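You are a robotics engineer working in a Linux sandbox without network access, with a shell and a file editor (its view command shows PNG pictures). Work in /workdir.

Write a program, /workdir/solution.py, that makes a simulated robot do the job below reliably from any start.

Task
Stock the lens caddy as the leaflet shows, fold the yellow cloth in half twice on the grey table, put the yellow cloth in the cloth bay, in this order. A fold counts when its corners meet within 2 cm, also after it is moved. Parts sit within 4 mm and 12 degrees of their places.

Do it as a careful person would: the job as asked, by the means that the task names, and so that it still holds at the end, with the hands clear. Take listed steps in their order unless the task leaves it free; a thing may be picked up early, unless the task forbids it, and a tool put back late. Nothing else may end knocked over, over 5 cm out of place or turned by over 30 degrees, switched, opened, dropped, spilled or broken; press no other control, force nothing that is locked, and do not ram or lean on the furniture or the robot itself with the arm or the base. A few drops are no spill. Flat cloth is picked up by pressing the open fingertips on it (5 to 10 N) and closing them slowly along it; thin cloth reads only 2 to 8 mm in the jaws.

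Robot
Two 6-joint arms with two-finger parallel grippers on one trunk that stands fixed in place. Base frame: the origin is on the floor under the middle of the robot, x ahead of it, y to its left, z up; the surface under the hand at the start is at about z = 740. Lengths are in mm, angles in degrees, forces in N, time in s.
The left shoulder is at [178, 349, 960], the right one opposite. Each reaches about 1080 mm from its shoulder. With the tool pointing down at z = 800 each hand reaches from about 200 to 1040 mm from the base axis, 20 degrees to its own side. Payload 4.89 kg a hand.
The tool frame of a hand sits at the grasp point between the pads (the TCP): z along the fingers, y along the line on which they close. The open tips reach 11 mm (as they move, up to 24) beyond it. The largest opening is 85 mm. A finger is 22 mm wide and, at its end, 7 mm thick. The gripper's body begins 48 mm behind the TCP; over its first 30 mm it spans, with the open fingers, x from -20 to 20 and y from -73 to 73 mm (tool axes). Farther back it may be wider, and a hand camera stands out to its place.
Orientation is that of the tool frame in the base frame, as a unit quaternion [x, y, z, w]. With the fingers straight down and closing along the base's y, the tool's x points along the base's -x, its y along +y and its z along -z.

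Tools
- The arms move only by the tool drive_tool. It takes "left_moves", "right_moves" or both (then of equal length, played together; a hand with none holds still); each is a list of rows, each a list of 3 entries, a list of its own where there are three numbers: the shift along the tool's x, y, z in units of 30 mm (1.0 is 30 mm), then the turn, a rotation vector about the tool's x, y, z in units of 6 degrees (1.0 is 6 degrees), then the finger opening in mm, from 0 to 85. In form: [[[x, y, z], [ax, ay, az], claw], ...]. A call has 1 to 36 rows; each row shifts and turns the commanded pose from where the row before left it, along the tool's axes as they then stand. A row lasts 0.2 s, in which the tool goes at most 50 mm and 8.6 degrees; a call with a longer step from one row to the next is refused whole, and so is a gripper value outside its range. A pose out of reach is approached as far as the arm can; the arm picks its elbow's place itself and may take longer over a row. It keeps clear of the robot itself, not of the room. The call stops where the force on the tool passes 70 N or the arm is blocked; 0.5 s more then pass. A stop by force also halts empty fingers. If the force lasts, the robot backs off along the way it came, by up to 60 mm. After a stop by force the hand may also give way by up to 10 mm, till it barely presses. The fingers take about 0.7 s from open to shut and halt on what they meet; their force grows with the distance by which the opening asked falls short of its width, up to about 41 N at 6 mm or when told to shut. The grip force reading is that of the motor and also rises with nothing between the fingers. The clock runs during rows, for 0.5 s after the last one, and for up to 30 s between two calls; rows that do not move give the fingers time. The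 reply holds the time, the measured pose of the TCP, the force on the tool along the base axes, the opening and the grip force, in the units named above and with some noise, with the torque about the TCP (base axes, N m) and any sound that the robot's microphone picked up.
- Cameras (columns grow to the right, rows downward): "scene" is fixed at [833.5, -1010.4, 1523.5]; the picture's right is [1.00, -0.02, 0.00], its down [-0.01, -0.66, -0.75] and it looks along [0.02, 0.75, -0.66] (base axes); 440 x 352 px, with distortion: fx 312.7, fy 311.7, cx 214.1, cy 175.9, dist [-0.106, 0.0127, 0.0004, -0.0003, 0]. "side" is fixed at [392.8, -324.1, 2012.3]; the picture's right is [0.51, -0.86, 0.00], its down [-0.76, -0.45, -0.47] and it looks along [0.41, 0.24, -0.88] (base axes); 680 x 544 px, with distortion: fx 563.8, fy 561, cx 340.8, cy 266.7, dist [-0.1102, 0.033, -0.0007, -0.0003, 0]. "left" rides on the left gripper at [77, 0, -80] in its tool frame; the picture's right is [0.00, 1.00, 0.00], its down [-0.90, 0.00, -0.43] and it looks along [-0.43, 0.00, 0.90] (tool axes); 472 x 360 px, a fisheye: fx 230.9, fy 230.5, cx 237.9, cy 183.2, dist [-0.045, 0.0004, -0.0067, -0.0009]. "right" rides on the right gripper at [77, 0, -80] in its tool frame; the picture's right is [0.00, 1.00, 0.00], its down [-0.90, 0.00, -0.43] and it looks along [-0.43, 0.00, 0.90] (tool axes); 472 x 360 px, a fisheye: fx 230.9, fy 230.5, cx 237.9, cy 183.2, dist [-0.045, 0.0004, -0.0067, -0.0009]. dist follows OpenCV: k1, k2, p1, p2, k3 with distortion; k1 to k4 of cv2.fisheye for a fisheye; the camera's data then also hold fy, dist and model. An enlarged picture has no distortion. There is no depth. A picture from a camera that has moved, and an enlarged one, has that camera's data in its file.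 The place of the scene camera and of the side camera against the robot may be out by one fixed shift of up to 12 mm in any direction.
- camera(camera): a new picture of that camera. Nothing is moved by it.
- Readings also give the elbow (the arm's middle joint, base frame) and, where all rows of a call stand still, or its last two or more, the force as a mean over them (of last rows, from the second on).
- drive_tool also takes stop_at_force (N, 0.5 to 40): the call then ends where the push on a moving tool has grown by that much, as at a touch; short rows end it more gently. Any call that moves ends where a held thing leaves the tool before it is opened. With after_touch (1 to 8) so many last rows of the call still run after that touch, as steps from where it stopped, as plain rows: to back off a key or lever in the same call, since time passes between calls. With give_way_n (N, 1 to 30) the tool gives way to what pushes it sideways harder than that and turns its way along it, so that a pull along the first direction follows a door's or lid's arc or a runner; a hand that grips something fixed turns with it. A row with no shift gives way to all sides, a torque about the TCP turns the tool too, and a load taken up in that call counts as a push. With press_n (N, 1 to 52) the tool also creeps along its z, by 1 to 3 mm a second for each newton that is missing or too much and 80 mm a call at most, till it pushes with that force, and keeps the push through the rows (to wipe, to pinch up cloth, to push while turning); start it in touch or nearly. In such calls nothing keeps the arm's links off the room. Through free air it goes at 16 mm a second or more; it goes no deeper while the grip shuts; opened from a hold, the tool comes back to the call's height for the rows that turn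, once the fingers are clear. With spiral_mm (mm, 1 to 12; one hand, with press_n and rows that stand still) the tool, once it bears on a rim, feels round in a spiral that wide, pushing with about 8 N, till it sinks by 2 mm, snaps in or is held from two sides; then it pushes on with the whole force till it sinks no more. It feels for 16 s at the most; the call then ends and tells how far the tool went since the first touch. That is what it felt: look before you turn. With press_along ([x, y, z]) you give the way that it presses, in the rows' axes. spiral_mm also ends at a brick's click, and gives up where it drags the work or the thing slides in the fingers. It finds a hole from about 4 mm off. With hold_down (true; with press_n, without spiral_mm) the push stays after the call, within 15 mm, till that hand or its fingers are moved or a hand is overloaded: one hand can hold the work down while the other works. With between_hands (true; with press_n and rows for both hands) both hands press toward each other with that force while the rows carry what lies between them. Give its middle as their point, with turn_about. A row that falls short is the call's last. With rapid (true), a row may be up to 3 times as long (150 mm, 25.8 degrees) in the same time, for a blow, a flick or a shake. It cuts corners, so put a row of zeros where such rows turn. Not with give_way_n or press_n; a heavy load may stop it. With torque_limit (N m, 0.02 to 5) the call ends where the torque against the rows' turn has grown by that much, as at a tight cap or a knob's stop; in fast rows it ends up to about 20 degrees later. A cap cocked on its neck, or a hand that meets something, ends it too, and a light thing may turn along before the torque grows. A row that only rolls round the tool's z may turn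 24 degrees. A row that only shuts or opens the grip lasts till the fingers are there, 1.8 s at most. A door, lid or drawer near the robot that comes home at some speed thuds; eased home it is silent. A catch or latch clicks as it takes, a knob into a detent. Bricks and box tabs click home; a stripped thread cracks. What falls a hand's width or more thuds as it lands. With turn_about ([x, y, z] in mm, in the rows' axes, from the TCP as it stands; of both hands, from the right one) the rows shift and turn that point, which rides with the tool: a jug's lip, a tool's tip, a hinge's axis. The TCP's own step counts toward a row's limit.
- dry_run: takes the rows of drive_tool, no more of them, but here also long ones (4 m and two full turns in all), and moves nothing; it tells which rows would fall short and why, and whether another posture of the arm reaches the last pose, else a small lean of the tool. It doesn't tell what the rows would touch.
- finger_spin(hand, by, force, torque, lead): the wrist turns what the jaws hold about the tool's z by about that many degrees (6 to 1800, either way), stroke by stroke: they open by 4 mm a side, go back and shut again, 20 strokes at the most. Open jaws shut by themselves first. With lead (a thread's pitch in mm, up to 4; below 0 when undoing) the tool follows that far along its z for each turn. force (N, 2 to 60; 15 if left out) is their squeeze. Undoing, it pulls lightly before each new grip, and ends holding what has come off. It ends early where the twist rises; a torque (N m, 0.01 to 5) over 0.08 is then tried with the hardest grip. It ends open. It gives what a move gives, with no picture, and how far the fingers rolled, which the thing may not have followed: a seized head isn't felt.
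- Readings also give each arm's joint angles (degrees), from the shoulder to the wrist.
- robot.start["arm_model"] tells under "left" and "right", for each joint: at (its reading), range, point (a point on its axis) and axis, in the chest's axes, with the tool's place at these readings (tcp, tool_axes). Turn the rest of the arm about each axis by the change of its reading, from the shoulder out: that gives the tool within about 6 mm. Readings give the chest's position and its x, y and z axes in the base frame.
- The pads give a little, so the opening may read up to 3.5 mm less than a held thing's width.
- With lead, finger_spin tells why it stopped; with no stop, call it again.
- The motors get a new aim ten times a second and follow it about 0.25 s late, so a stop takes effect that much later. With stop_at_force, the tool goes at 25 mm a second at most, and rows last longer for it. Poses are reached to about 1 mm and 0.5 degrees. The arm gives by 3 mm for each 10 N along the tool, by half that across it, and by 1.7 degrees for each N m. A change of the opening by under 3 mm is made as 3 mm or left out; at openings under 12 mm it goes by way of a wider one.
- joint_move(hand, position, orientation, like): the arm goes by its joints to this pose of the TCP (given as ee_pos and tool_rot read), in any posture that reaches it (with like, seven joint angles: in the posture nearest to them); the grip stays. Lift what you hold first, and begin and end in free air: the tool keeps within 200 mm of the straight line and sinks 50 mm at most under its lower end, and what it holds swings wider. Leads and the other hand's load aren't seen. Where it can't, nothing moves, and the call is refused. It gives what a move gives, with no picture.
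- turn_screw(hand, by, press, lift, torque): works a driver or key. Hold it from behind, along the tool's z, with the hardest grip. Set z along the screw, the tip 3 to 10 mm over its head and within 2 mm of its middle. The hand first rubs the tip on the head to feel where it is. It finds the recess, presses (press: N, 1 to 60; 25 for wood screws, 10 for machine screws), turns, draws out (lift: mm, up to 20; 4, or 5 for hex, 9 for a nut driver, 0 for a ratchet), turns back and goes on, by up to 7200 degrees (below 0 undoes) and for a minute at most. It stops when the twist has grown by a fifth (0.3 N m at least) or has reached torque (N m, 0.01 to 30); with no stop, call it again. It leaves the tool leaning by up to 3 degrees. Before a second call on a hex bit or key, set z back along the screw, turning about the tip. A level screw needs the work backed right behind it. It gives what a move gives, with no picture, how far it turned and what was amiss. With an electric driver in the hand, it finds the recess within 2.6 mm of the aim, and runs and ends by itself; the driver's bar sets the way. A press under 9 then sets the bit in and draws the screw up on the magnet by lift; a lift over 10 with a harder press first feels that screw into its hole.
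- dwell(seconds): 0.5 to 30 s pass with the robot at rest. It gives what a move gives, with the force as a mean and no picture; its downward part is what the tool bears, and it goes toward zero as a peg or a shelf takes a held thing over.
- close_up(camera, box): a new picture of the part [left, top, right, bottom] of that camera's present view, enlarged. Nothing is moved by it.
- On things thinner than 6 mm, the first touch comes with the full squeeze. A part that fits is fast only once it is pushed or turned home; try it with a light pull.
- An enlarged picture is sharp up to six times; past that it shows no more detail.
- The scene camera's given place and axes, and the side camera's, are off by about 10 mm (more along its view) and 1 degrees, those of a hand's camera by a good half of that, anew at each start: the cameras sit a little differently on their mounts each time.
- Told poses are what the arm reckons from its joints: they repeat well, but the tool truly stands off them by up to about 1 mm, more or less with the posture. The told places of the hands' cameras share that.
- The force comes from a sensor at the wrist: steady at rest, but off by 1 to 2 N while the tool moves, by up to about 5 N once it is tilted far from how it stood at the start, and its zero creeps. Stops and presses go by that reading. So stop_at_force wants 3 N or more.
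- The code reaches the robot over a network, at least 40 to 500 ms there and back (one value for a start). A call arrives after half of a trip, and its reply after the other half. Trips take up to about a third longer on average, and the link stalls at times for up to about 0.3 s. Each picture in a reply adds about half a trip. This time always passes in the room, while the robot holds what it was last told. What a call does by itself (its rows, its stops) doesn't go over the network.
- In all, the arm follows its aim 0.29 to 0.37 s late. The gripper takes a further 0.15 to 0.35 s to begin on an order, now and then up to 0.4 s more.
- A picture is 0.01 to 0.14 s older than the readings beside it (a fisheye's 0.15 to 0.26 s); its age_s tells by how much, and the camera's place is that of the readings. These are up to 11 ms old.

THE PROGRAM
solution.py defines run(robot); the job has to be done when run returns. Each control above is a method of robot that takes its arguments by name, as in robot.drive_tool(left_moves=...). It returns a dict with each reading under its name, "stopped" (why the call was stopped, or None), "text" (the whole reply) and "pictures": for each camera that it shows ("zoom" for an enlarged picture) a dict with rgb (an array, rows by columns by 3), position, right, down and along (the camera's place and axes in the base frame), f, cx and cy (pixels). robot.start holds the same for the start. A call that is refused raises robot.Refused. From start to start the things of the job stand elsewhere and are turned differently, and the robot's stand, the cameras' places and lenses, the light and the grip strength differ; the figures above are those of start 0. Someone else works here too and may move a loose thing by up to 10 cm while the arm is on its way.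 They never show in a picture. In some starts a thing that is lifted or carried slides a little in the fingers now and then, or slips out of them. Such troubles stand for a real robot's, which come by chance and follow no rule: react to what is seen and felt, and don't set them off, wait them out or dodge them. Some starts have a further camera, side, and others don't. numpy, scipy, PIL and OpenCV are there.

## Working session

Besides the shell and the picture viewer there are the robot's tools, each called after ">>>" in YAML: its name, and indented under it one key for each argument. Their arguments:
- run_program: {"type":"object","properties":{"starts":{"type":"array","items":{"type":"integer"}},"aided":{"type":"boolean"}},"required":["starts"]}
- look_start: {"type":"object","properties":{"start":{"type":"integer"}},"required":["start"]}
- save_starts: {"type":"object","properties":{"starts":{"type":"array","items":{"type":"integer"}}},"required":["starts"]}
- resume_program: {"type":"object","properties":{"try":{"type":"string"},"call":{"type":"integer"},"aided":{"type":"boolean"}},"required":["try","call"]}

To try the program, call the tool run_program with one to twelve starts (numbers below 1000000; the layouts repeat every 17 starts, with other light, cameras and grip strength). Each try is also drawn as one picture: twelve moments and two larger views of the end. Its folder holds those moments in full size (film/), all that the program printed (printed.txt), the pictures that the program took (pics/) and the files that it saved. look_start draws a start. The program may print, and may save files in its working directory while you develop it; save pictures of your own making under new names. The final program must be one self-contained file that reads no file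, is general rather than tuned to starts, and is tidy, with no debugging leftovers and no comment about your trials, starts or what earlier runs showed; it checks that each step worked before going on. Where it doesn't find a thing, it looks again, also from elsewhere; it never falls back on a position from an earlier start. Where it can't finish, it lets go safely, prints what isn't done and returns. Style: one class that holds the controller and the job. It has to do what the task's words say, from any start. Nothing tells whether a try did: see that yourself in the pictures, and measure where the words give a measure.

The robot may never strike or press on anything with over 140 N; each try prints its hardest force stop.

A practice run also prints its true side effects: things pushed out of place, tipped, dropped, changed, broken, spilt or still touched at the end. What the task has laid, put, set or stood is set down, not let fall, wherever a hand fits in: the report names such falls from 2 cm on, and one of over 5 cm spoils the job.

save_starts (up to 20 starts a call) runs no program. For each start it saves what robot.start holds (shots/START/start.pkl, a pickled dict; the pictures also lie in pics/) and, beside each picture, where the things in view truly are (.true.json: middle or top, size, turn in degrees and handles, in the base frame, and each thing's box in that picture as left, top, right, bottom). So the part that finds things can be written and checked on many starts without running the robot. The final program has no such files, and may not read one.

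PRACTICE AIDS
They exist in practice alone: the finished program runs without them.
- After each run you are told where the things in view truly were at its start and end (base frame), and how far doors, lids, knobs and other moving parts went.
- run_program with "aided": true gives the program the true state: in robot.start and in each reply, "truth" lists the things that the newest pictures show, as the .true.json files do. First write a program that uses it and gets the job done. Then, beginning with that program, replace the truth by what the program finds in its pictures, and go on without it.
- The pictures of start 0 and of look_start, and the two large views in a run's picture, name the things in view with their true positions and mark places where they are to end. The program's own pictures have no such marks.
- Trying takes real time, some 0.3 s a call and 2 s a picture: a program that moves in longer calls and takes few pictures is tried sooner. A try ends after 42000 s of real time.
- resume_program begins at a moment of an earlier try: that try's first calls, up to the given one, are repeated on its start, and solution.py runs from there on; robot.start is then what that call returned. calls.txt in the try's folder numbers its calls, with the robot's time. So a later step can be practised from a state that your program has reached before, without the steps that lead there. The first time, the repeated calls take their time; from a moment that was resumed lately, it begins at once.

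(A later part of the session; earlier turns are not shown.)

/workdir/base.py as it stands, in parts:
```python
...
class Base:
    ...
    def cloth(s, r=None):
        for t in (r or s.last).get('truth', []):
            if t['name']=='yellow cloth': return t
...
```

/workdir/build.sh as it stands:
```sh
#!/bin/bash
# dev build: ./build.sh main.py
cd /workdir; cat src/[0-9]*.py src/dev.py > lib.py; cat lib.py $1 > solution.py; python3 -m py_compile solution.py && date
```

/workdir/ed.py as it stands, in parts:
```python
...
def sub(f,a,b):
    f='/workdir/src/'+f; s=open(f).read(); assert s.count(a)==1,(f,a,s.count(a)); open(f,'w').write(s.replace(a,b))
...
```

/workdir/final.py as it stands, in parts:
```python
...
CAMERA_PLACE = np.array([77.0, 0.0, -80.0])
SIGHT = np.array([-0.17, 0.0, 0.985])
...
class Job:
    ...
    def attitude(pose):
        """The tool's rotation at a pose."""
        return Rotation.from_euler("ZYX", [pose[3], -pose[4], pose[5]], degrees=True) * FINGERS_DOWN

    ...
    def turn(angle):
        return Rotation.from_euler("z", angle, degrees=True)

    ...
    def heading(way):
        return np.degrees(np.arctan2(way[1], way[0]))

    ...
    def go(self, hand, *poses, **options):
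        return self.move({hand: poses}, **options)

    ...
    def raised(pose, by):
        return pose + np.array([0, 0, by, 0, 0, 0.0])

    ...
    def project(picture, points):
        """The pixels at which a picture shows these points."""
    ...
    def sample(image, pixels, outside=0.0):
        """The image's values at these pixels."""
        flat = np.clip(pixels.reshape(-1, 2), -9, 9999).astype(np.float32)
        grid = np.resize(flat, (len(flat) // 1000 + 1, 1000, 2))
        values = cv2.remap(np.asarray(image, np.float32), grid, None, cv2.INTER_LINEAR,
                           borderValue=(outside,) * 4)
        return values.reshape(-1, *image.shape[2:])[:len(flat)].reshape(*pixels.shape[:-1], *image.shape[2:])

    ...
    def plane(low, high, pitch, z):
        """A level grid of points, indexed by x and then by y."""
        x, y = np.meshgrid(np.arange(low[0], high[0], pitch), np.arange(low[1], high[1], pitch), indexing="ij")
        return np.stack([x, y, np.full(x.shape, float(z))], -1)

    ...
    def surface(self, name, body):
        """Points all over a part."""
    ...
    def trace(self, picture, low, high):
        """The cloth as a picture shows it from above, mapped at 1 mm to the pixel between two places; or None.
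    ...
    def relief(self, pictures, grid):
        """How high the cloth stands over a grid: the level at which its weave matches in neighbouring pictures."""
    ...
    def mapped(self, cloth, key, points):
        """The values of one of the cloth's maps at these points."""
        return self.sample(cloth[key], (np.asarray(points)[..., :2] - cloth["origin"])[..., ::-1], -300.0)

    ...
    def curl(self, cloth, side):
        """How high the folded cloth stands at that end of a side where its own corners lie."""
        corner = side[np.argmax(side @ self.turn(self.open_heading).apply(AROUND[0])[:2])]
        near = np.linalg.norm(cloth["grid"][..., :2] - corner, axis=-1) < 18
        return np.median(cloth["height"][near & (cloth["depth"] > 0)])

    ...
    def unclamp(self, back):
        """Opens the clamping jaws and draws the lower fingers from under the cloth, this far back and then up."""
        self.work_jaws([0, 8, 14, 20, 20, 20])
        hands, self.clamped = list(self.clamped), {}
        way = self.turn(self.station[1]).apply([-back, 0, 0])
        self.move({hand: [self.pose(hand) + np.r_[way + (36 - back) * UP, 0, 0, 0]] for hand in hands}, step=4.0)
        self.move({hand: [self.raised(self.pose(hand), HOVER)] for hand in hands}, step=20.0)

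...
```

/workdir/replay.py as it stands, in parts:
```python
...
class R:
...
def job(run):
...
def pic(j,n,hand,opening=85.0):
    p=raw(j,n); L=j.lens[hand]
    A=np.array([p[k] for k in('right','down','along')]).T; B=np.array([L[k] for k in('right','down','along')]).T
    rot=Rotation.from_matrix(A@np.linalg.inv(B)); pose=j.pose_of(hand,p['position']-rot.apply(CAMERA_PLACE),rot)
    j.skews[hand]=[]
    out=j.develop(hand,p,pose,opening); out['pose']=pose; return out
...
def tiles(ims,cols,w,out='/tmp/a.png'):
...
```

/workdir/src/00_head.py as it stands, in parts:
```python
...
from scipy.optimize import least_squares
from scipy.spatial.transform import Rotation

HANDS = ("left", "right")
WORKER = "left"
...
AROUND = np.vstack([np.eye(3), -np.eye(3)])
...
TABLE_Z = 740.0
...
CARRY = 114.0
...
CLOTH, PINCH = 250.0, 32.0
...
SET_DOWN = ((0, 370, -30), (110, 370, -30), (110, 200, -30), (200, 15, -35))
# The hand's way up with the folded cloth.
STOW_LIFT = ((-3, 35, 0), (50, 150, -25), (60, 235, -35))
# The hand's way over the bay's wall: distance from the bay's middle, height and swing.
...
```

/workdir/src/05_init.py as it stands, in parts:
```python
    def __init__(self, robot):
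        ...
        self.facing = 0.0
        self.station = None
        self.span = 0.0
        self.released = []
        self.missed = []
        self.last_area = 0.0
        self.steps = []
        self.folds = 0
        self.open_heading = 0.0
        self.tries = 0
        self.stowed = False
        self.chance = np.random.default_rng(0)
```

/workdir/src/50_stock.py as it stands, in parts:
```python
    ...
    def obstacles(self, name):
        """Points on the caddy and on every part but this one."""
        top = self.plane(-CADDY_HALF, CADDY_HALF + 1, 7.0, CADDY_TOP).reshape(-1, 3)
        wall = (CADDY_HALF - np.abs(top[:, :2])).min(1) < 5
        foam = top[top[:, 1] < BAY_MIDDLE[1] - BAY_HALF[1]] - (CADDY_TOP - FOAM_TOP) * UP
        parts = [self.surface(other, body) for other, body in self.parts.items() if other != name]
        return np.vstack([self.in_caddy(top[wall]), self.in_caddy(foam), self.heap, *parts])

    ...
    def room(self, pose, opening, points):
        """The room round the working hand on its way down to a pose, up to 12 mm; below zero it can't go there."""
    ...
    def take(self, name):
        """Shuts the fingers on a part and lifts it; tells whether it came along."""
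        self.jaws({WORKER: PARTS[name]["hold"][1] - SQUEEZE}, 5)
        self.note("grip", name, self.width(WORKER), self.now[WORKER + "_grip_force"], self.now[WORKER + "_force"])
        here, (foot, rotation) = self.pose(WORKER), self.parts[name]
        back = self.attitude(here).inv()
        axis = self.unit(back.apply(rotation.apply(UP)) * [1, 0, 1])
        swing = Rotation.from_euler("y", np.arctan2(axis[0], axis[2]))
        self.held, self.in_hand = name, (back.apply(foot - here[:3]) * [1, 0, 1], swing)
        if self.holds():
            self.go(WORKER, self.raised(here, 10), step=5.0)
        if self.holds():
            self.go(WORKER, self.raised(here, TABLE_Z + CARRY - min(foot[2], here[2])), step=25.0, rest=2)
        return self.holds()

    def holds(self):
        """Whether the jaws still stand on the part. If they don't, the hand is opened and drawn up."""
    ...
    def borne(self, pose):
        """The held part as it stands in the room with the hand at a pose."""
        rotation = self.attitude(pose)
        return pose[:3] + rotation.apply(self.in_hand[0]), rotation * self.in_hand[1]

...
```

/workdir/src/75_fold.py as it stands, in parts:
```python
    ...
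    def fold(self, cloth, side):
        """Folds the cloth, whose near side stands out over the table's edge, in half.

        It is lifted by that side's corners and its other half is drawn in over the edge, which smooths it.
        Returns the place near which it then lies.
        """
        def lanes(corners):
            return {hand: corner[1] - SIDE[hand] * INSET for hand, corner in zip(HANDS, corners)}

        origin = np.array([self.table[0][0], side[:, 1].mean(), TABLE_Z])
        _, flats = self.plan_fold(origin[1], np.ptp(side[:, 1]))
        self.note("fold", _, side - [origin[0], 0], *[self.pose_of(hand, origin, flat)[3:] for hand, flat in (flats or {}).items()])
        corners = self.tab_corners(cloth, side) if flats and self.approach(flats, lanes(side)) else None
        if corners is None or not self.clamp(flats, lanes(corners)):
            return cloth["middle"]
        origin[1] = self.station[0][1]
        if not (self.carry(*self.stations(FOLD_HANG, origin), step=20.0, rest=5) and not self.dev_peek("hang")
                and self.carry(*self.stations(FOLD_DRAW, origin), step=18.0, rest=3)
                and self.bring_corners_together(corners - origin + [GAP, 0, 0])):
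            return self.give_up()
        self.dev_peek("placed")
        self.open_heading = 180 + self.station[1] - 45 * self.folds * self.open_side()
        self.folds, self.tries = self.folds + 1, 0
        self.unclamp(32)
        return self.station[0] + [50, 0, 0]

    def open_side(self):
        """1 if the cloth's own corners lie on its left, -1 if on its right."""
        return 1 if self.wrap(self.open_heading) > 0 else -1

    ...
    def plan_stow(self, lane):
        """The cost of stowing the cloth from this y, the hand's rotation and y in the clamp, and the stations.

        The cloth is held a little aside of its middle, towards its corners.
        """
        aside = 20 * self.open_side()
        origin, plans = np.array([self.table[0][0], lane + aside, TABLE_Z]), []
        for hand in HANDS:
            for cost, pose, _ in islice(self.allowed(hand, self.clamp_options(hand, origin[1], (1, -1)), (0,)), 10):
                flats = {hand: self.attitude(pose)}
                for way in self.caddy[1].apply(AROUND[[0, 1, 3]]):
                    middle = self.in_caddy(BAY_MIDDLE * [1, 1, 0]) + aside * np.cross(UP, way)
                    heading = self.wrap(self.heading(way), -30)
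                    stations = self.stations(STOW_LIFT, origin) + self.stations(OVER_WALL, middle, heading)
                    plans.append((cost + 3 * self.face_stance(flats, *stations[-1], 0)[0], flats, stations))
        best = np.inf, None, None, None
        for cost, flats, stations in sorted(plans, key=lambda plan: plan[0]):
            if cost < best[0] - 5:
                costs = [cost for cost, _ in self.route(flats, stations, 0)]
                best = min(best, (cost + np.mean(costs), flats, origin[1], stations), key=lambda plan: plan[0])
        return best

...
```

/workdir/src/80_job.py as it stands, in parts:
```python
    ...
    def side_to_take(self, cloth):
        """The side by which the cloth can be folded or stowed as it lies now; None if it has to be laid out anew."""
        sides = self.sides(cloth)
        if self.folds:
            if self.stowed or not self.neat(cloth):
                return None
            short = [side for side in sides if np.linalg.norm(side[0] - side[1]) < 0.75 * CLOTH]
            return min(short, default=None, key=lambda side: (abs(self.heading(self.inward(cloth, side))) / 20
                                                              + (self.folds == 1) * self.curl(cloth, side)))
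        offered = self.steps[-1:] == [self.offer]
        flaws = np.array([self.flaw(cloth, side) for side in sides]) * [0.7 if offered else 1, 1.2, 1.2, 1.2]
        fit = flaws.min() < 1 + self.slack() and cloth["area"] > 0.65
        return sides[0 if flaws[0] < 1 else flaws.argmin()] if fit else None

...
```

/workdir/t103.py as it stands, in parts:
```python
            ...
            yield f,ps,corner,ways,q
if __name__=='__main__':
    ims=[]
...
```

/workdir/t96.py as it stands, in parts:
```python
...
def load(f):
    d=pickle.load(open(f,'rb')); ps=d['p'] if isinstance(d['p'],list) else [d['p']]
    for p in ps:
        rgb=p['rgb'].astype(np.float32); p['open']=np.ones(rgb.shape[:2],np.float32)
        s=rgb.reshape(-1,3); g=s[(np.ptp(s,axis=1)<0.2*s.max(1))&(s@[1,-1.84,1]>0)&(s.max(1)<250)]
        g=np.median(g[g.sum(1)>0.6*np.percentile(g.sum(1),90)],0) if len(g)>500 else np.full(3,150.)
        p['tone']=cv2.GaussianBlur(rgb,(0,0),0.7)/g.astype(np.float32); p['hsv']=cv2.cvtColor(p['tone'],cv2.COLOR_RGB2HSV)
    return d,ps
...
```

```bash
cd /workdir; cat > t114.py <<'EOF'
from replay import *
import sys
def triples(j):
    N=sorted(j.files); out=[]
    for n in N:
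        if all(k in j.files for k in (n,n+2,n+4,n+6)) or True:
            pass
    for i in range(len(N)-3):
        a,b,c,d=N[i:i+4]
        if b!=a+1 or 'zoom' in j.files[a] or any('zoom' not in j.files[k] for k in (b,c,d)): continue
        e=[np.array(json.load(open(j.files[k][:-4]+'.json'))['position']) for k in (b,c,d)]
        if e[0][2]>1000 and 45<e[1][1]-e[0][1]<75 and 45<e[0][1]-e[2][1]<75: out.append(('left' if 'left' in j.files[a] else 'right',a,b,c,d))
    return out
def state(j,t):
    hand=t[0]; p0=pic(j,t[1],hand); ps=[pic(j,n,hand) for n in t[2:]]
    pose=p0['pose']; R=j.attitude(pose); eye=pose[:3]+R.apply(CAMERA_PLACE); w=R.apply(SIGHT)
    mid=eye+w*(744-eye[2])/w[2]
    c=j.trace(p0,mid-280,mid+280)
    if c is None: return None
    c=j.trace(ps[0],c['outline'].min(0)-20,c['outline'].max(0)+20)
    if c is None: return None
    c['height']=j.relief(ps,c['grid']); c['ps']=ps
    return c
def show(j,c,label):
    g=c['grid']; G=j.plane(g[0,0],g[-1,-1],0.4,g[0,0,2]+6)
    im=j.sample(c['picture']['rgb'],j.project(c['picture'],G))
    m=j.mapped(c,'depth',G)>3; gray=im[...,:2].mean(-1); lo,hi=np.percentile(gray[m],[0.5,99.5])
    im=np.dstack([np.clip((gray-lo+10)/(hi-lo+20),0,1)*255]*3).astype(np.uint8).copy()
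    h=cv2.applyColorMap(np.clip((c['height']+2)/22*255,0,255).astype(np.uint8),cv2.COLORMAP_TURBO)[...,::-1].copy(); h[c['depth']<0]=0
    cv2.putText(im,label,(5,30),0,1,(255,0,0),2)
    return im,h
if __name__=='__main__':
    ims=[]
    for S in sys.argv[2:]:
        j=job('%s_start%s'%(sys.argv[1],S)); T=triples(j); c=state(j,T[-1]); print(S,len(T),T[-1])
        ims+=show(j,c,S)
    tiles(ims,6,330)
EOF
python3 t114.py 051 108 109 110 111 112 113 114 115 116 117 118 119 2>&1 | tail -30
```

```text
cal 108 left [34, 36, 39, 41, 44, 46, 49, 51] 8 0.99 [-4.56  0.28 -1.78 -0.52 -0.22  0.46] [-0.7  1.1  0. ]
cal 108 right [56, 58, 61, 63, 66, 68, 71, 73] 8 1.0 [ 3.25  1.11 -6.25  0.79  0.24  0.21] [ 1.1 -1.4  0. ]
108 10 ('left', 963, 964, 966, 968)
109 20 ('left', 758, 759, 761, 763)
110 12 ('left', 673, 674, 676, 678)
111 59 ('right', 1706, 1707, 1709, 1711)
cal 112 left [34, 36, 39, 41, 44, 46, 49, 51] 8 0.99 [ 1.56  9.41  6.68 -0.14 -0.3  -0.11] [-0.7  0.7  0. ]
cal 112 right [56, 58, 61, 63, 66, 68, 71, 73] 8 0.99 [  1.99   1.82 -11.24  -0.69   0.19   0.14] [ 0.3 -1.3  0. ]
112 9 ('left', 518, 519, 521, 523)
cal 113 left [33, 36, 38, 41, 43, 46, 49, 51] 8 0.98 [ 8.13 -1.31 -4.24  0.42  0.35  0.37] [ 0.9 -0.8  0. ]
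cal 113 right [61, 63, 66, 68, 71, 73, 76, 78] 8 1.0 [ 1.4   2.75 -4.33 -0.1  -0.31  0.18] [-1.2  0.7  0. ]
113 32 ('right', 1085, 1086, 1088, 1090)
cal 114 left [34, 36, 39, 41, 44, 46, 49, 51] 8 1.0 [  2.3    1.31 -11.25   0.22   0.11  -0.45] [-0.7  0.8  0. ]
cal 114 right [59, 61, 64, 66, 69, 71, 74] 7 0.98 [2.31 5.86 0.59 0.4  0.58 0.1 ] [ 1.2 -0.6  0. ]
114 11 ('right', 510, 511, 513, 515)
115 18 ('left', 715, 716, 718, 720)
cal 116 left [34, 36, 39, 41, 44, 46, 49, 51] 8 0.98 [ 0.38 -5.7   5.66 -0.66  0.49  0.43] [ 0.2 -1.7  0. ]
cal 116 right [56, 58, 61, 63, 68, 71, 73] 7 0.98 [ 2.78  5.79 -1.19  0.23  0.33  0.29] [0.4 0.9 0. ]
116 9 ('left', 485, 486, 488, 490)
117 43 ('right', 1301, 1302, 1304, 1306)
cal 118 left [34, 36, 39, 41, 44, 46, 49, 51] 8 0.99 [ 1.13  6.58  2.03 -0.2  -0.11  0.49] [0.4 1.  0. ]
cal 118 right [56, 58, 61, 63, 68, 71] 6 1.0 [ 0.51  0.9   2.34  0.06 -0.34  0.3 ] [-0.4 -1.3  0. ]
118 11 ('left', 543, 544, 546, 548)
cal 119 left [34, 36, 39, 41, 44, 46, 49, 51] 8 0.99 [  3.11  -2.41 -12.89  -0.36  -0.09  -0.26] [-0.7 -0.3  0. ]
cal 119 right [56, 58, 61, 63, 66, 68, 71, 73] 8 0.99 [ 0.31 -1.56 10.69 -0.08 -0.    0.48] [0.1 0.2 0. ]
119 20 ('left', 729, 730, 732, 734)
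```

View /tmp/a.png

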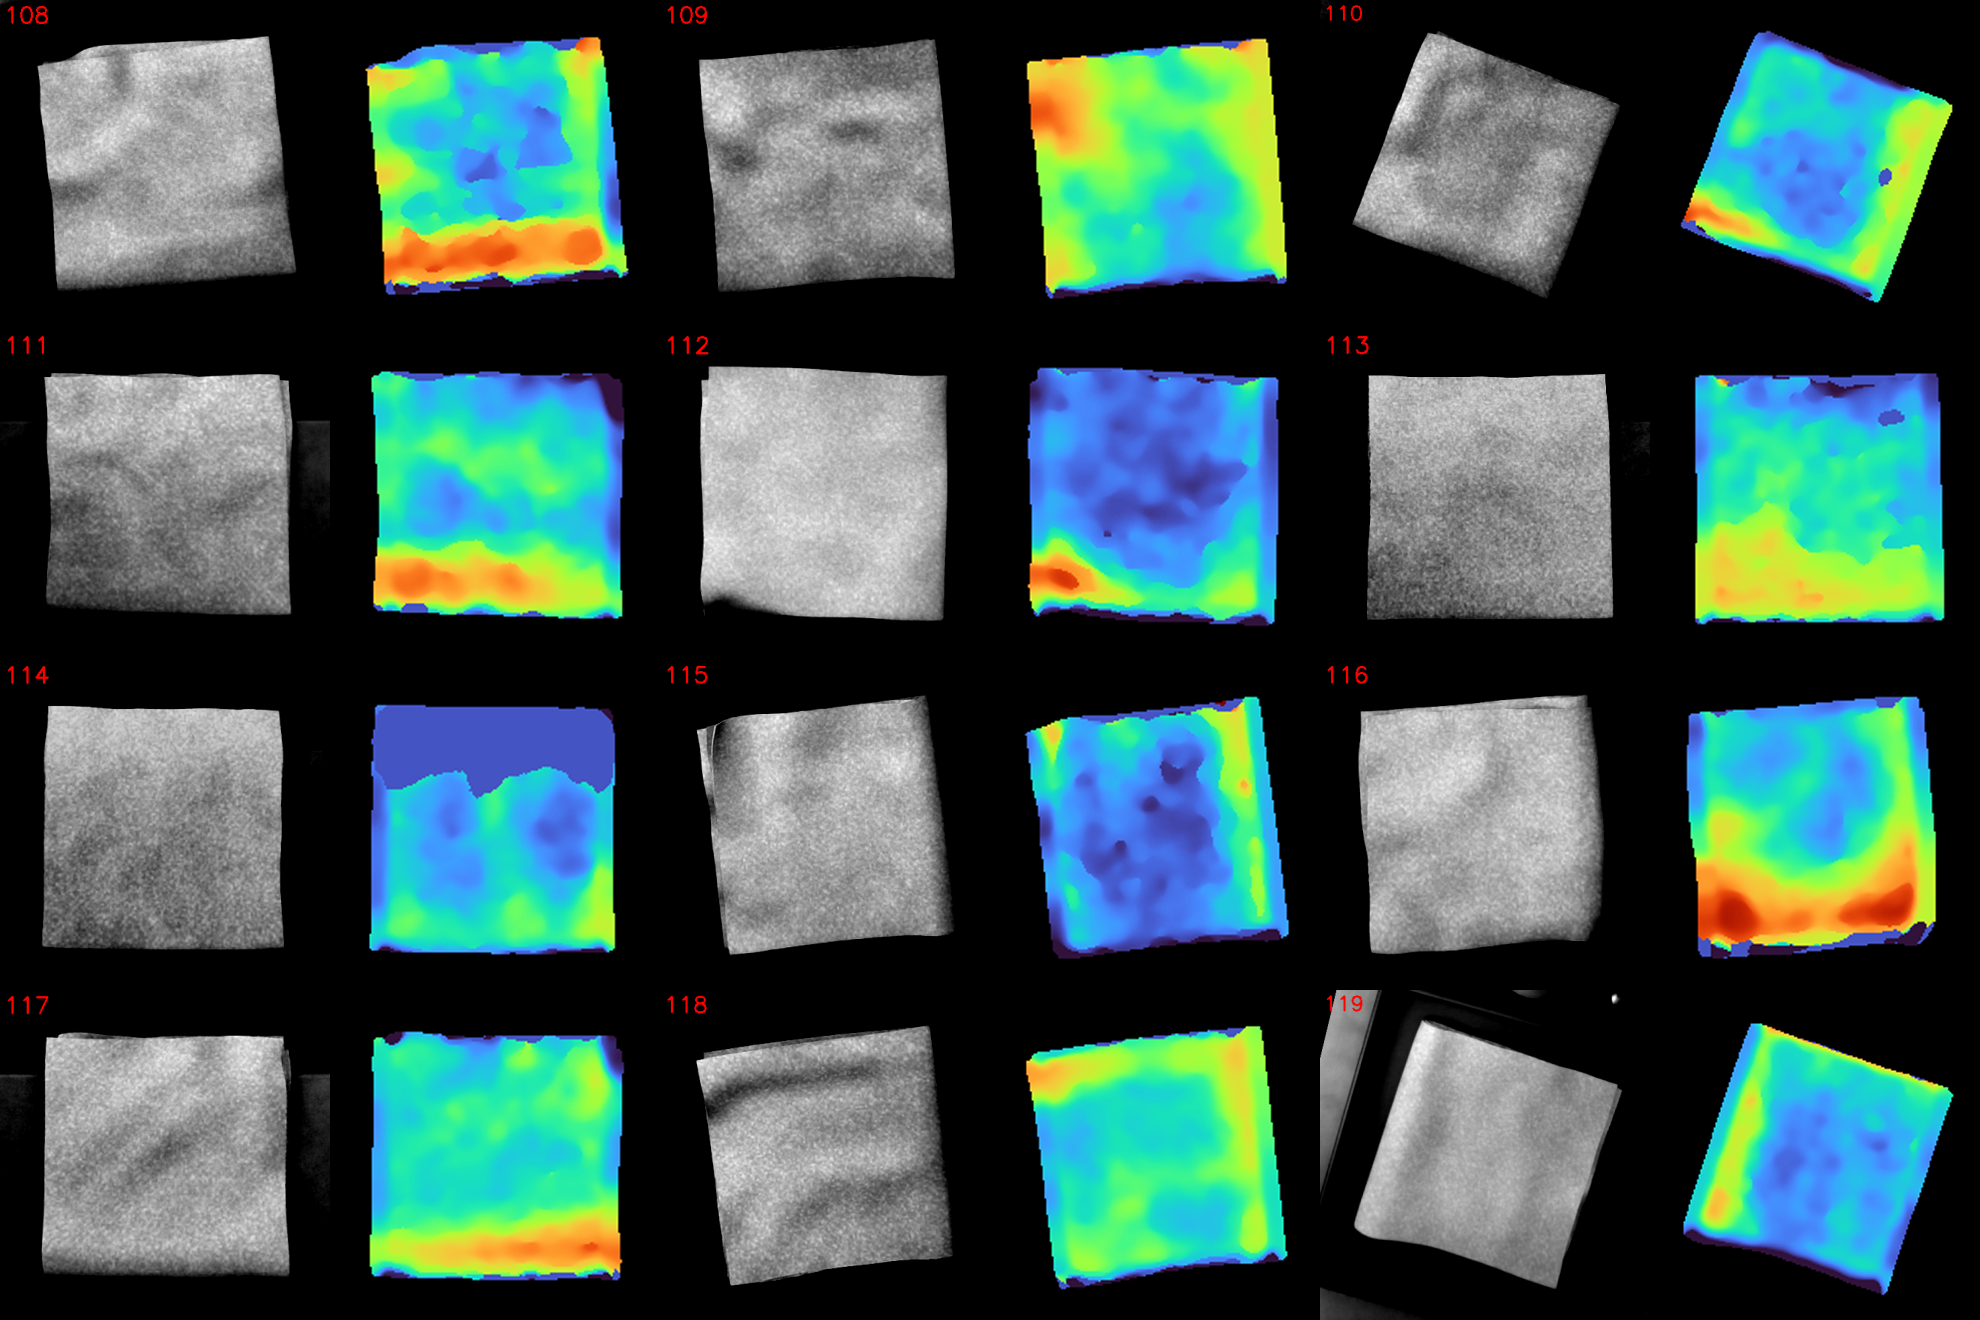

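```bash
cd /workdir; cat src/10_motion.py src/55_arms.py b.sh ed.py; cat t103.py; grep -n "def run" -A25 src/*.py build.sh | head -60
```

```text
    # ------------------------------------------------------------------ motion

    @staticmethod
    def attitude(pose):
        """The tool's rotation at a pose."""
        return Rotation.from_euler("ZYX", [pose[3], -pose[4], pose[5]], degrees=True) * FINGERS_DOWN

    @staticmethod
    def turn(angle):
        return Rotation.from_euler("z", angle, degrees=True)

    @staticmethod
    def heading(way):
        return np.degrees(np.arctan2(way[1], way[0]))

    @staticmethod
    def unit(way):
        return way / np.maximum(np.linalg.norm(way, axis=-1, keepdims=True), 1e-9)

    @staticmethod
    def wrap(angle, around=0.0):
        return (angle - around + 180.0) % 360.0 - 180.0 + around

    def bearing(self, hand, wrist):
        """The heading of the arm's plane when its wrist is at that point."""
        out = wrist[:2] - self.shoulder[hand][:2]
        aside = np.arcsin(min(1.0, WRIST_ASIDE / np.linalg.norm(out)))
        return self.heading(out) + SIDE[hand] * np.degrees(aside)

    def pose(self, hand):
        """The measured pose of a hand."""
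        return self.pose_of(hand, self.now[hand + "_ee_pos"], Rotation.from_quat(self.now[hand + "_tool_rot"]))

    def pose_of(self, hand, place, rotation):
        yaw, pitch, roll = (rotation * FINGERS_DOWN.inv()).as_euler("ZYX", degrees=True)
        return np.r_[place, self.wrap(yaw, self.bearing(hand, np.asarray(place, float))), -pitch, roll]

    def spare_reach(self, hand, pose):
        """How much farther the arm could stretch at this pose; below zero it can't take it."""
        along = self.attitude(pose).apply(UP)
        wrist = pose[:3] - WRIST_BACK * along
        bearing = self.bearing(hand, wrist)
        if abs(pose[3] - bearing) > 155:
            return -100.0
        aside = self.turn(bearing).apply([0.0, 1.0, 0.0])
        link = wrist - WRIST_AHEAD * self.unit(np.cross(along, aside)) - self.shoulder[hand]
        span = np.linalg.norm(link - (link @ aside) * aside)
        return min(ARM_SPAN - 10 - span, span - 195, np.max(link[::2] - TRUNK_CORNER))

    def outward(self, hand, point, yaw):
        """The pitch and roll that lean a hand at this yaw away from its shoulder by one degree."""
        return self.turn(-yaw).apply(self.unit((point - self.shoulder[hand]) * [1, 1, 0]))[:2]

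    def within_reach(self, hand, pose):
        """The pose, leaning out as far as the arm needs to take it."""
        out = np.r_[0, 0, 0, 0, self.outward(hand, pose[:3], pose[3])]
        return next((pose + more * out for more in range(40) if self.spare_reach(hand, pose + more * out) > -3), pose)

    def drive(self, rows, **options):
        """Plays rows for one or both hands; returns why they were stopped, or None."""
        for first in range(0, len(next(iter(rows.values()))), 36):
            moves = {hand + "_moves": rows[hand][first:first + 36] for hand in rows}
            self.now = self.robot.drive_tool(**moves, **options)
            if self.now["stopped"]:
                self.note("stop", self.now["stopped"][:110])
                return self.now["stopped"]
        return None

    def still(self, hand, count):
        return [[[0, 0, 0], [0, 0, 0], float(self.opening[hand])]] * count

    def move(self, ways, step=45.0, rest=0, **options):
        """Takes the hands together through their lists of poses, by step mm a row at most.

        Returns why they didn't get to the end, or None.
        """
        at = {hand: self.pose(hand) for hand in ways}
        rows = {hand: [] for hand in ways}
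        for goals in zip(*ways.values()):
            legs = [self.within_reach(hand, goal) - at[hand] for hand, goal in zip(ways, goals)]
            count = max(1, *(int(np.ceil(max(np.linalg.norm(leg[:3]) / step, np.abs(leg[3:]).sum() / 8)))
                             for leg in legs))
            for hand, leg in zip(ways, legs):
                for _ in range(count):
                    back = self.attitude(at[hand]).inv()
                    at[hand] = at[hand] + leg / count
                    swing = (back * self.attitude(at[hand])).as_rotvec(degrees=True)
                    rows[hand].append([(back.apply(leg[:3] / count) / 30).tolist(),
                                       (swing / 6).tolist(), float(self.opening[hand])])
        stopped = self.drive({hand: rows[hand] + self.still(hand, rest) for hand in ways}, **options)
        short = max(np.linalg.norm(self.pose(hand)[:3] - at[hand][:3]) for hand in ways)
        if short > 6 and not stopped: self.note("SHORT", short, *[x for hand in ways for x in (self.pose(hand), at[hand], self.spare_reach(hand, self.pose(hand)))], self.now["text"][:200])  # DEV
        return stopped or ("fell short" if short > 12 else None)

    def go(self, hand, *poses, **options):
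        return self.move({hand: poses}, **options)

    def settle(self, hand, pose):
        """Takes up what a move has left between the hand and its goal."""
        for _ in range(3):
            miss = np.abs(self.pose(hand) - pose)
            if miss[:3].max() < 0.3 and miss[3:].max() < 0.3:
                break
            self.go(hand, pose, step=10.0)

    def way_to(self, hand, pose, height):
        """Poses that lead up, across above everything on the table and round the other arm to the pose; or None."""
        here, other = self.pose(hand), self.limbs(OTHER[hand], self.pose(OTHER[hand]))

        def gaps(at):
            balls = self.limbs(hand, at)
            return np.array([self.apart(balls, other), self.apart(balls, self.clutter)])

        least = np.min([[ARM_GAP, 0], np.maximum([5, -20], gaps(pose) - 3), gaps(here) - 3], 0)
        ends = np.array([here, pose], float)
        ends[:, 2] = np.maximum(ends[:, 2], height)
        cramped = None
        for attempt in range(200):
            back = 20 * (attempt % 10)
            across = list(ends - [back, 0, 0, 0, 0, 0])
            if attempt >= 10:
                detour = np.r_[self.chance.random(3) * [-100, SIDE[hand] * 300, 150], 0, 0, 0]
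                across.insert(1, across[0] + self.chance.random() * (ends[1] - ends[0]) + detour)
            way = [self.raised(here, min(70, ends[0, 2] - here[2])), *across, pose]
            reached = all(self.fits(hand, at, -8) for at in self.passed(across))
            if reached or back == 180 and cramped is None:
                if all((gaps(at) > least).all() for at in self.passed([here, *way])):
                    if reached:
                        return way[0 if back else 1:]
                    cramped = way
        return cramped

    @staticmethod
    def passed(way):
        """Poses all along a way."""
        return np.vstack([np.linspace(first, second, 2 + int(np.abs(second - first) @ [1, 1, 1, 3, 4, 4] / 45))
                          for first, second in zip(way, way[1:])])

    def travel(self, hand, pose, height=TRAVEL_Z, **options):
        """Takes a hand to a pose over everything on the table, parking the other if that is in the way.

        Returns why it didn't get there, or None.
        """
        for _ in range(4):
            way = self.way_to(hand, pose, height)
            if way is not None:
                stopped = self.go(hand, *way, **options)
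                if stopped:
                    self.go(hand, self.raised(self.pose(hand), 60))
                return stopped
            aside = self.way_to(OTHER[hand], HOME[OTHER[hand]], TRAVEL_Z)
            self.note("OTHER IN THE WAY", hand, self.pose(hand), pose, self.pose(OTHER[hand]), aside is not None)
            if aside is None:
                self.part_arms()
            else:
                self.go(OTHER[hand], *aside)
        return "blocked"

    def part_arms(self):
        """Draws the arms away from each other in small steps, each towards its own side."""
        for _ in range(6):
            steps = []
            for _ in range(60):
                shifts = self.chance.uniform([-35, 0, 0], [35, 50, 20], (2, 3)) * [[1, 1, 1], [1, -1, 1]]
                poses = {hand: self.pose(hand) + np.r_[shift, 0, 0, 0] for hand, shift in zip(HANDS, shifts)}
                balls = [self.limbs(*hand) for hand in poses.items()]
                clear = self.apart(np.vstack(balls), self.clutter) > 0
                if clear and all(self.fits(*hand, -8) for hand in poses.items()):
                    steps.append((self.apart(*balls), poses))
            if steps:
                self.move({hand: [pose] for hand, pose in max(steps, key=lambda step: step[0])[1].items()}, step=25.0)

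    def stands_at(self, hand, pose):
        return np.abs(self.pose(hand) - pose).max() < 5

    def assemble(self, poses):
        """Takes each hand to its pose, or parks it if it has none; tells whether they are there."""
        for hand in 2 * sorted(HANDS[::-1], key=lambda hand: hand in poses):
            if not self.stands_at(hand, poses.get(hand, HOME[hand])):
                self.travel(hand, poses.get(hand, HOME[hand]))
        return all(self.stands_at(hand, pose) for hand, pose in poses.items())

    @staticmethod
    def raised(pose, by):
        return pose + np.array([0, 0, by, 0, 0, 0.0])

    def jaws(self, openings, rows=2):
        self.opening.update(openings)
        self.drive({hand: self.still(hand, rows) for hand in openings})

    def width(self, hand):
        return self.now[hand + "_gripper_width"]

    def park(self, hand):
        """Draws a hand back to its own side, out of the other's way and view."""
        if not self.stands_at(hand, HOME[hand]):
            self.travel(hand, HOME[hand])

    # -------------------------------------------------------- both arms at once

    def limbs(self, hand, pose):
        """Balls, as x, y, z and radius, that fill a hand and its arm at a pose."""
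        rotation = self.attitude(pose)
        along = rotation.apply(UP)
        wrist = pose[:3] - WRIST_BACK * along
        aside = self.turn(self.bearing(hand, wrist)).apply([0.0, 1.0, 0.0])
        link = wrist - WRIST_AHEAD * self.unit(np.cross(along, aside))
        forearm = link + SIDE[hand] * WRIST_ASIDE * aside
        back = self.shoulder[hand] - forearm
        rise = self.unit(np.cross(aside, back)) * np.sqrt(max(0.0, ARM_SPAN ** 2 - back @ back))
        elbow, inboard = forearm + 0.47 * back + 0.5 * rise, -SIDE[hand] * WRIST_ASIDE * aside
        balls = [np.c_[pose[:3] + rotation.apply(HAND_BALLS[:, :3]), HAND_BALLS[:, 3]]]
        for start, end, radius in ((wrist + 60 * along, wrist - 15 * along, 58), (link, forearm, 58),
                                   (forearm, elbow, 52), (elbow, elbow + inboard, 66),
                                   (elbow + inboard, self.shoulder[hand] + inboard, 60)):
            balls.append(np.c_[np.linspace(start, end, 7), np.full(7, radius)])
        return np.vstack(balls)

    @staticmethod
    def apart(some, others):
        """The least distance between two sets of balls."""
        distances = np.linalg.norm(some[:, None, :3] - others[:, :3], axis=-1)
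        return (distances - some[:, None, 3] - others[:, 3]).min(initial=1000.0)

    def tips_at(self, place, yaw, pitch=0.0, roll=0.0):
        """The pose that has the shut fingers' tips at a place."""
        pose = np.array([0, 0, 0, yaw, pitch, roll], float)
        pose[:3] = place - self.attitude(pose).apply(self.tip_length(0) * UP)
        return pose

    def tips(self, hand):
        pose = self.pose(hand)
        return pose[:3] + self.attitude(pose).apply(self.tip_length(0) * UP)

    def allowed(self, hand, options, rises):
        """Of the options, each a cost and a pose, those that clear the room at these rises; the cheapest first."""
        for cost, pose in sorted(options, key=lambda option: option[0]):
            if all(self.fits(hand, self.raised(pose, rise), 5, PINCH) for rise in rises):
                balls = self.limbs(hand, pose)
                over = balls[2:][balls[2:, 0] + balls[2:, 3] > self.table[0][0]]
                if self.apart(balls, self.clutter) > 2 and (over[:, 2] - over[:, 3] > TABLE_Z).all():
                    yield cost, pose, balls

    def easiest(self, options, rises=(0,), gap=ARM_GAP):
        """The least cost at which each hand takes one of its options clear of the other, and the poses."""
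        streams = [self.allowed(hand, options[hand], rises) for hand in options]
        found = [[] for _ in options]
        for count in (1, 8, 60):
            found = [some + list(islice(stream, count)) for some, stream in zip(found, streams)]
            for choice in sorted(product(*found), key=lambda choice: sum(option[0] for option in choice)):
                if len(choice) < 2 or self.apart(choice[0][2], choice[1][2]) > gap:
                    return sum(option[0] for option in choice), {hand: one[1] for hand, one in zip(options, choice)}
        return np.inf, None

#!/bin/bash
cd /workdir; cat cx.py ${1:-ex.py} > /tmp/m.py; ./build.sh /tmp/m.py
import re
def sub(f,a,b):
    f='/workdir/src/'+f; s=open(f).read(); assert s.count(a)==1,(f,a,s.count(a)); open(f,'w').write(s.replace(a,b))
def cut(name):
    """remove a method from whichever file has it; returns (file, position)"""
    import glob
    for f in glob.glob('/workdir/src/[0-9]*.py'):
        s=open(f).read(); m=re.search(r'(    @staticmethod\n)?    def '+name+r'\(.*?\n\n(?=    (def |@|# -)|\Z)',s,re.S)
        if m: open(f,'w').write(s[:m.start()]+s[m.end():]); return f,m.start()
    raise KeyError(name)
def put(name,text):
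    f,i=cut(name); s=open(f).read(); open(f,'w').write(s[:i]+text.strip('\n')+'\n\n'+s[i:])
from t96 import *
import sys
def hem_ends(self,picture,corner,ways,STEP=0.55,LINE=5.0,dbg=None):
    ends=[corner]
    for outward in (ways,ways[::-1]):
        grid=corner-self.plane((-25,-20),(45,45),0.25,0)[...,:2]@outward
        pixels=self.project(picture,grid)
        mask=self.cloth_mask(picture,pixels,3000)
        if mask is None: continue
        columns=np.arange(mask.shape[1]); front=np.where(mask.any(0),mask.argmax(0),len(mask)-1)
        f=ndimage.gaussian_filter1d(front/4.0,1.5)
        at=lambda k: f[np.clip(columns+k,0,len(f)-1)]
        step=(at(-4)-at(4))-np.maximum(at(-12)-at(-4),at(4)-at(12)).clip(0)
        shade=np.log(self.sample(picture['tone'],pixels)[...,:2].mean(-1)+0.1)
        inner=ndimage.binary_erosion(mask,iterations=7)
        resp=np.dstack([ndimage.gaussian_filter(shade,2.2,order=(0,o)) for o in (1,2)])
        resp/=1.48*np.median(np.abs(resp[inner]),0); resp*=inner[...,None]
        start=ndimage.maximum_filter1d(front,17)
        depth=np.arange(8,56,2.0); lines=[]
        for slant in np.arange(-0.4,0.41,0.04):
            s=self.sample(resp,np.stack([columns[:,None]+slant*depth,start[:,None]+depth],-1)).clip(-4,4)
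            lines.append(np.linalg.norm(s.mean(1),axis=-1))
        line=np.max(lines,0)
        near=(columns>80)&(columns<80+4*28)&(f<40)
        for kind,score,thr in (('s',step,STEP),('l',line,LINE)):
            for c in np.flatnonzero(near&(score==ndimage.maximum_filter1d(score,9))&(score>thr)):
                ends.append(grid[front[c+6],c])
                if dbg is not None: dbg.append((kind,score[c],ends[-1]))
    return np.array(ends)
def cases(kind):
    if kind=='two':
        for f,m,q in pickle.load(open('twofold.pkl','rb')):
            if q[:,2].min()>760: continue
            d,ps=load(f); p=ps[0]
            z=745 if q[:,2].min()>743.5 and q[:,2].min()<760 and 'bay' else 741
            j.caddy=(np.array([5000,0,740.]),j.caddy[1]); c=j.trace(p,d['low'],d['high'])
            if c is None: continue
            a,b=(j.unit(np.r_[w,0]) for w in j.rectangle(c)); ways=np.array([w*np.sign(w@(q.mean(0)-c['middle'])) for w in (a,b)])
            o=np.c_[c['outline'],np.full(len(c['outline']),742)]; corner=o[(o@ways.sum(0)).argmax()]
            yield f,ps,corner,ways,q
    else:
        for f,k,q,z in pickle.load(open('looks.pkl','rb')):
            lo,hi=dict(look1=(830,900),look2=(790,830),look3=(770,790),tab=(0,770))[kind]
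            if not lo<z<hi: continue
            d,ps=load(f); p=ps[0]; ways=j.corner_ways(p['hand'],0)
            grid=np.r_[d['guess'][:2],742]+j.plane((-60,-80),(60,50),1.0,0)[...,:2]@ways
            mask=j.cloth_mask(p,j.project(p,grid),300); reach=grid[mask]@ways.sum(0); corner=grid[mask][reach>=reach.max()-2].mean(0)
            yield f,ps,corner,ways,q
if __name__=='__main__':
    ims=[]
    for f,ps,corner,ways,q in list(cases(sys.argv[1]))[int(sys.argv[2]):][:35]:
        p=ps[0]; dbg=[]; e=hem_ends(j,p,corner,ways,0.35,1.6,dbg)
        g=corner-j.plane((-20,-20),(36,36),0.2,0)[...,:2]@ways
        im=np.ascontiguousarray(j.sample(p['rgb'],j.project(p,g)).clip(0,255).astype(np.uint8))
        def px(x):
            y=p['eye']+(x-p['eye'])*(742-p['eye'][2])/(x[2]-p['eye'][2]); u=((corner-y)@ways.T+20)*5; return int(u[1]),int(u[0])
        for x in q: cv2.circle(im,px(x),4,(0,150,0),1)
        for n,(k,s,x) in enumerate(dbg):
            col=(255,0,0) if k=='s' else (0,0,255); cv2.circle(im,px(x),2,col,-1); u=px(x); cv2.putText(im,'%.1f'%s,(u[0]-30,u[1]-8-10*(k=='l')),0,0.4,col)
        cv2.putText(im,f[5:21].replace('_start',' ')+' %d'%np.linalg.norm(q[:,None]-q,axis=-1).max(),(3,14),0,0.5,(0,0,0)); ims.append(im)
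    tiles(ims,7,280)
```

```bash
cd /workdir; cat build.sh cx.py | head -60; cp -r src src_old_1930
python3 - <<'EOF'
from ed import *
sub('05_init.py',"        self.open_heading = 0.0\n","        self.open_heading = 0.0\n        self.crease = 0.0\n")
sub('75_fold.py',"        self.folds, self.tries = self.folds + 1, 0\n","        self.crease = self.station[1] - self.open_heading\n        self.folds, self.tries = self.folds + 1, 0\n")
sub('75_fold.py',"        aside = 20 * self.open_side()\n","        aside = STOW_ASIDE * self.open_side()\n")
sub('75_fold.py',"""        self.dev_peek("placed")
        self.open_heading += self.station[1]
        self.unclamp(14)
""","""        self.dev_peek("placed")
        if self.dev_dips(stations): return self.station[0] - [70, 0, 0]  # DEV
        self.open_heading += self.station[1]
        self.unclamp(STOW_BACK)
""")
sub('00_head.py',"# The hand's way up with the folded cloth.\n","STOW_ASIDE, STOW_BACK, STOW_TURN = 0.0, 14.0, 0.0\n# The hand's way up with the folded cloth.\n")
sub('80_job.py',"""            short = [side for side in sides if np.linalg.norm(side[0] - side[1]) < 0.75 * CLOTH]
            return min(short, default=None, key=lambda side: (abs(self.heading(self.inward(cloth, side))) / 20
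                                                              + (self.folds == 1) * self.curl(cloth, side)))
""","""            if self.folds == 2:
                outward = self.turn(self.open_heading + self.crease + STOW_TURN).apply(AROUND[0])[:2]
                return min(sides, key=lambda side: self.inward(cloth, side) @ outward)
            short = [side for side in sides if np.linalg.norm(side[0] - side[1]) < 0.75 * CLOTH]
            return min(short, default=None,
                       key=lambda side: abs(self.heading(self.inward(cloth, side))) / 20 + self.curl(cloth, side))
""")
sub('50_stock.py',"""            self.go(WORKER, self.raised(here, TABLE_Z + CARRY - min(foot[2], here[2])), step=25.0, rest=2)
        return self.holds()
""","""            self.go(WORKER, self.lifted(TABLE_Z + CARRY - min(foot[2], here[2]) - 10), step=25.0, rest=2)
        return self.holds()

    def lifted(self, rise):
        \"\"\"The pose at which the held part has risen so far and, where there is room, come away from the table's edge.\"\"\"
        here, points = self.pose(WORKER), self.obstacles(self.held)
        foot = self.borne(here)[0][:2]
        inward = np.r_[np.clip(foot, self.table[0] + 110, self.table[1] - 110) - foot, 0, 0, 0, 0]
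        for end in (self.raised(here, rise) + share * inward for share in (1, 0.5)):
            if all(self.room(pose, self.opening[WORKER], points) > 8
                   and cdist(self.surface(self.held, self.borne(pose)), points).min() > 10
                   for pose in np.linspace(here, end, 6)):
                return end
        return self.raised(here, rise)
""")
sub('00_head.py',"from scipy.spatial.transform import Rotation\n","from scipy.spatial.distance import cdist\nfrom scipy.spatial.transform import Rotation\n")
EOF
cat src/15_room.py; grep -n "def surface" -A12 src/*.py; grep -n "norm(.*None" src/[0-9]*.py
```

```text
#!/bin/bash
# dev build: ./build.sh main.py
cd /workdir; cat src/[0-9]*.py src/dev.py > lib.py; cat lib.py $1 > solution.py; python3 -m py_compile solution.py && date

def run(robot):
    import os, re, pickle, json, glob
    r = Counted(robot)
    m = re.search(r'start(\d+)', os.getcwd()); S = int(m.group(1)) if m else -1
    resumed = 'arm_model' not in robot.start or robot.start.get('time_s', 0) > 1
    if resumed:
        now = robot.start; r.t0 = now.get('time_s', 0)
        if S < 0:
            S = FORCE_START
        r.start = pickle.load(open('/workdir/shots/%d/start.pkl' % (S % 17), 'rb'))
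        seen = {}
        for f in glob.glob('/workdir/shots/%d/pics/*.true.json' % (S % 17)):
            for t in json.load(open(f))['things']: seen[t['name']] = t
        r.seen = {**seen, **r.seen}
    s = Job(r); r.job = s; s.S = S; s.resumed = resumed
    if resumed:
        s.now = now if 'left_ee_pos' in now else r.dwell(seconds=0.5)
        s.opening = {h: (0.0 if s.width(h) < 12 else float(min(85, round(s.width(h))))) for h in HANDS}
    s.note('cwd', os.getcwd(), resumed, list(robot.start)[:8])
    try: main(s)
    except Job.Unfinished as e: s.note('UNFINISHED', e)
    except Exception as e:
        import traceback; s.note('CRASH', traceback.format_exc())
FORCE_START = 2
    # ------------------------------------------------------ room round the hand

    @staticmethod
    def tip_length(opening):
        """How far the fingertips reach beyond the tool point at this opening."""
        return np.interp(opening, [0, 20, 35, 50, 65, 85], [24.3, 23.8, 22.7, 20.7, 17.5, 11.0])

    def hand_boxes(self, opening):
        """Fingers (eight boxes), palm, body and camera as low and high corners in the tool frame."""
        tip, pad = self.tip_length(opening), opening / 2
        finger = [((-11, pad, tip - 18), (11, pad + 8, tip)),
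                  ((-13, pad, tip - 36), (13, pad + 15, tip - 18)),
                  ((-18, pad, tip - 50), (18, pad + 24, tip - 36)),
                  ((-20, max(pad - 10, 0), -78), (20, max(pad + 31, 62), tip - 50))]
        mirrored = [((a[0], -b[1], a[2]), (b[0], -a[1], b[2])) for a, b in finger]
        body = [((-20, -40, -78), (20, 40, -48)), ((-42, -50, -200), (42, 50, -78)),
                ((42, -25, -112), (102, 25, -62))]
        return np.array(finger + mirrored + body, float)

    def corners(self, pose, opening):
        """The corners of the hand's boxes in the base frame."""
        boxes = self.hand_boxes(opening)
        picks = np.indices((2, 2, 2)).reshape(3, -1).T
        return pose[:3] + self.attitude(pose).apply(boxes[:, picks, [0, 1, 2]].reshape(-1, 3))

    def fits(self, hand, pose, margin=0.0, opening=None):
        """Whether the arm can take the pose and stay this far off the wall behind the table."""
        if self.spare_reach(hand, pose) < min(margin, 0):
            return False
        if self.table is None:
            return True
        wrist = pose[:3] - WRIST_BACK * self.attitude(pose).apply(UP)
        points = np.vstack([self.corners(pose, opening or self.opening[hand]), wrist + [70, 0, 60]])
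        frame = np.where(points[:, 2] > WINDOW_Z, WINDOW_FRAME, 0.0)
        return (points[:, 0] + frame).max() < self.table[1][0] - margin

    def gap(self, pose, opening, points):
        """The least distance from the hand to any of these points."""
        local = self.attitude(pose).inv().apply(points - pose[:3])
        local = local[np.linalg.norm(local, axis=1) < 230][:, None]
        boxes = self.hand_boxes(opening)
        outside = np.maximum(np.maximum(boxes[:, 0] - local, local - boxes[:, 1]), 0)
        return np.linalg.norm(outside, axis=-1).min(initial=100.0)

src/45_spot.py:1:    def surface(self, name, body):
src/45_spot.py-2-        """Points all over a part."""
src/45_spot.py-3-        heights, radii = np.array([point[:2] for point in PARTS[name]["profile"]], float).T
src/45_spot.py-4-        angle = np.linspace(0, 2 * np.pi, 16, endpoint=False)
src/45_spot.py-5-        ring = np.stack([np.cos(angle), np.sin(angle), 0 * angle], -1)
src/45_spot.py-6-        heights = np.maximum.accumulate(heights) + 1e-3 * np.arange(len(heights))
src/45_spot.py-7-        points = [np.interp(z, heights, radii) * ring + z * UP for z in np.linspace(0, self.height(name), 13)]
src/45_spot.py-8-        return body[0] + body[1].apply(np.concatenate(points))
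src/45_spot.py-9-
src/45_spot.py-10-    def without(self, picture, names):
src/45_spot.py-11-        """The picture with these parts marked as hiding what lies behind them."""
src/45_spot.py-12-        clear = picture["open"].copy()
src/45_spot.py-13-        for name in names:
src/15_room.py:40:        local = local[np.linalg.norm(local, axis=1) < 230][:, None]
src/45_spot.py:32:        on_cloth = np.linalg.norm(grid[peaks][:, None, :2] - self.heap[:, :2], axis=-1).min(1, initial=99) < 9
src/50_stock.py:262:        free = np.linalg.norm(places[:, None, :2] - self.obstacles(name)[::3, :2], axis=-1).min(1)
src/50_stock.py:317:        return min(walls.max(1).min(), edges, np.linalg.norm(points[:, None] - others, axis=-1).min())
src/50_stock.py:327:            start = track[np.argmax(np.linalg.norm(track[:, None, :2] - surface[:, :2], axis=-1).min(1) < 19) - 1]
src/55_arms.py:24:        distances = np.linalg.norm(some[:, None, :3] - others[:, :3], axis=-1)
src/60_cloth_see.py:132:            lines = np.linalg.norm(self.sample(contrast, starts[:, None, None] + runs).mean(2), axis=-1).max(1)
src/65_cloth_hands.py:25:        costs += 3 * np.maximum(0, 36 - np.linalg.norm(spots[:, None, :2] - low[:, :2], axis=-1).min(1))
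```

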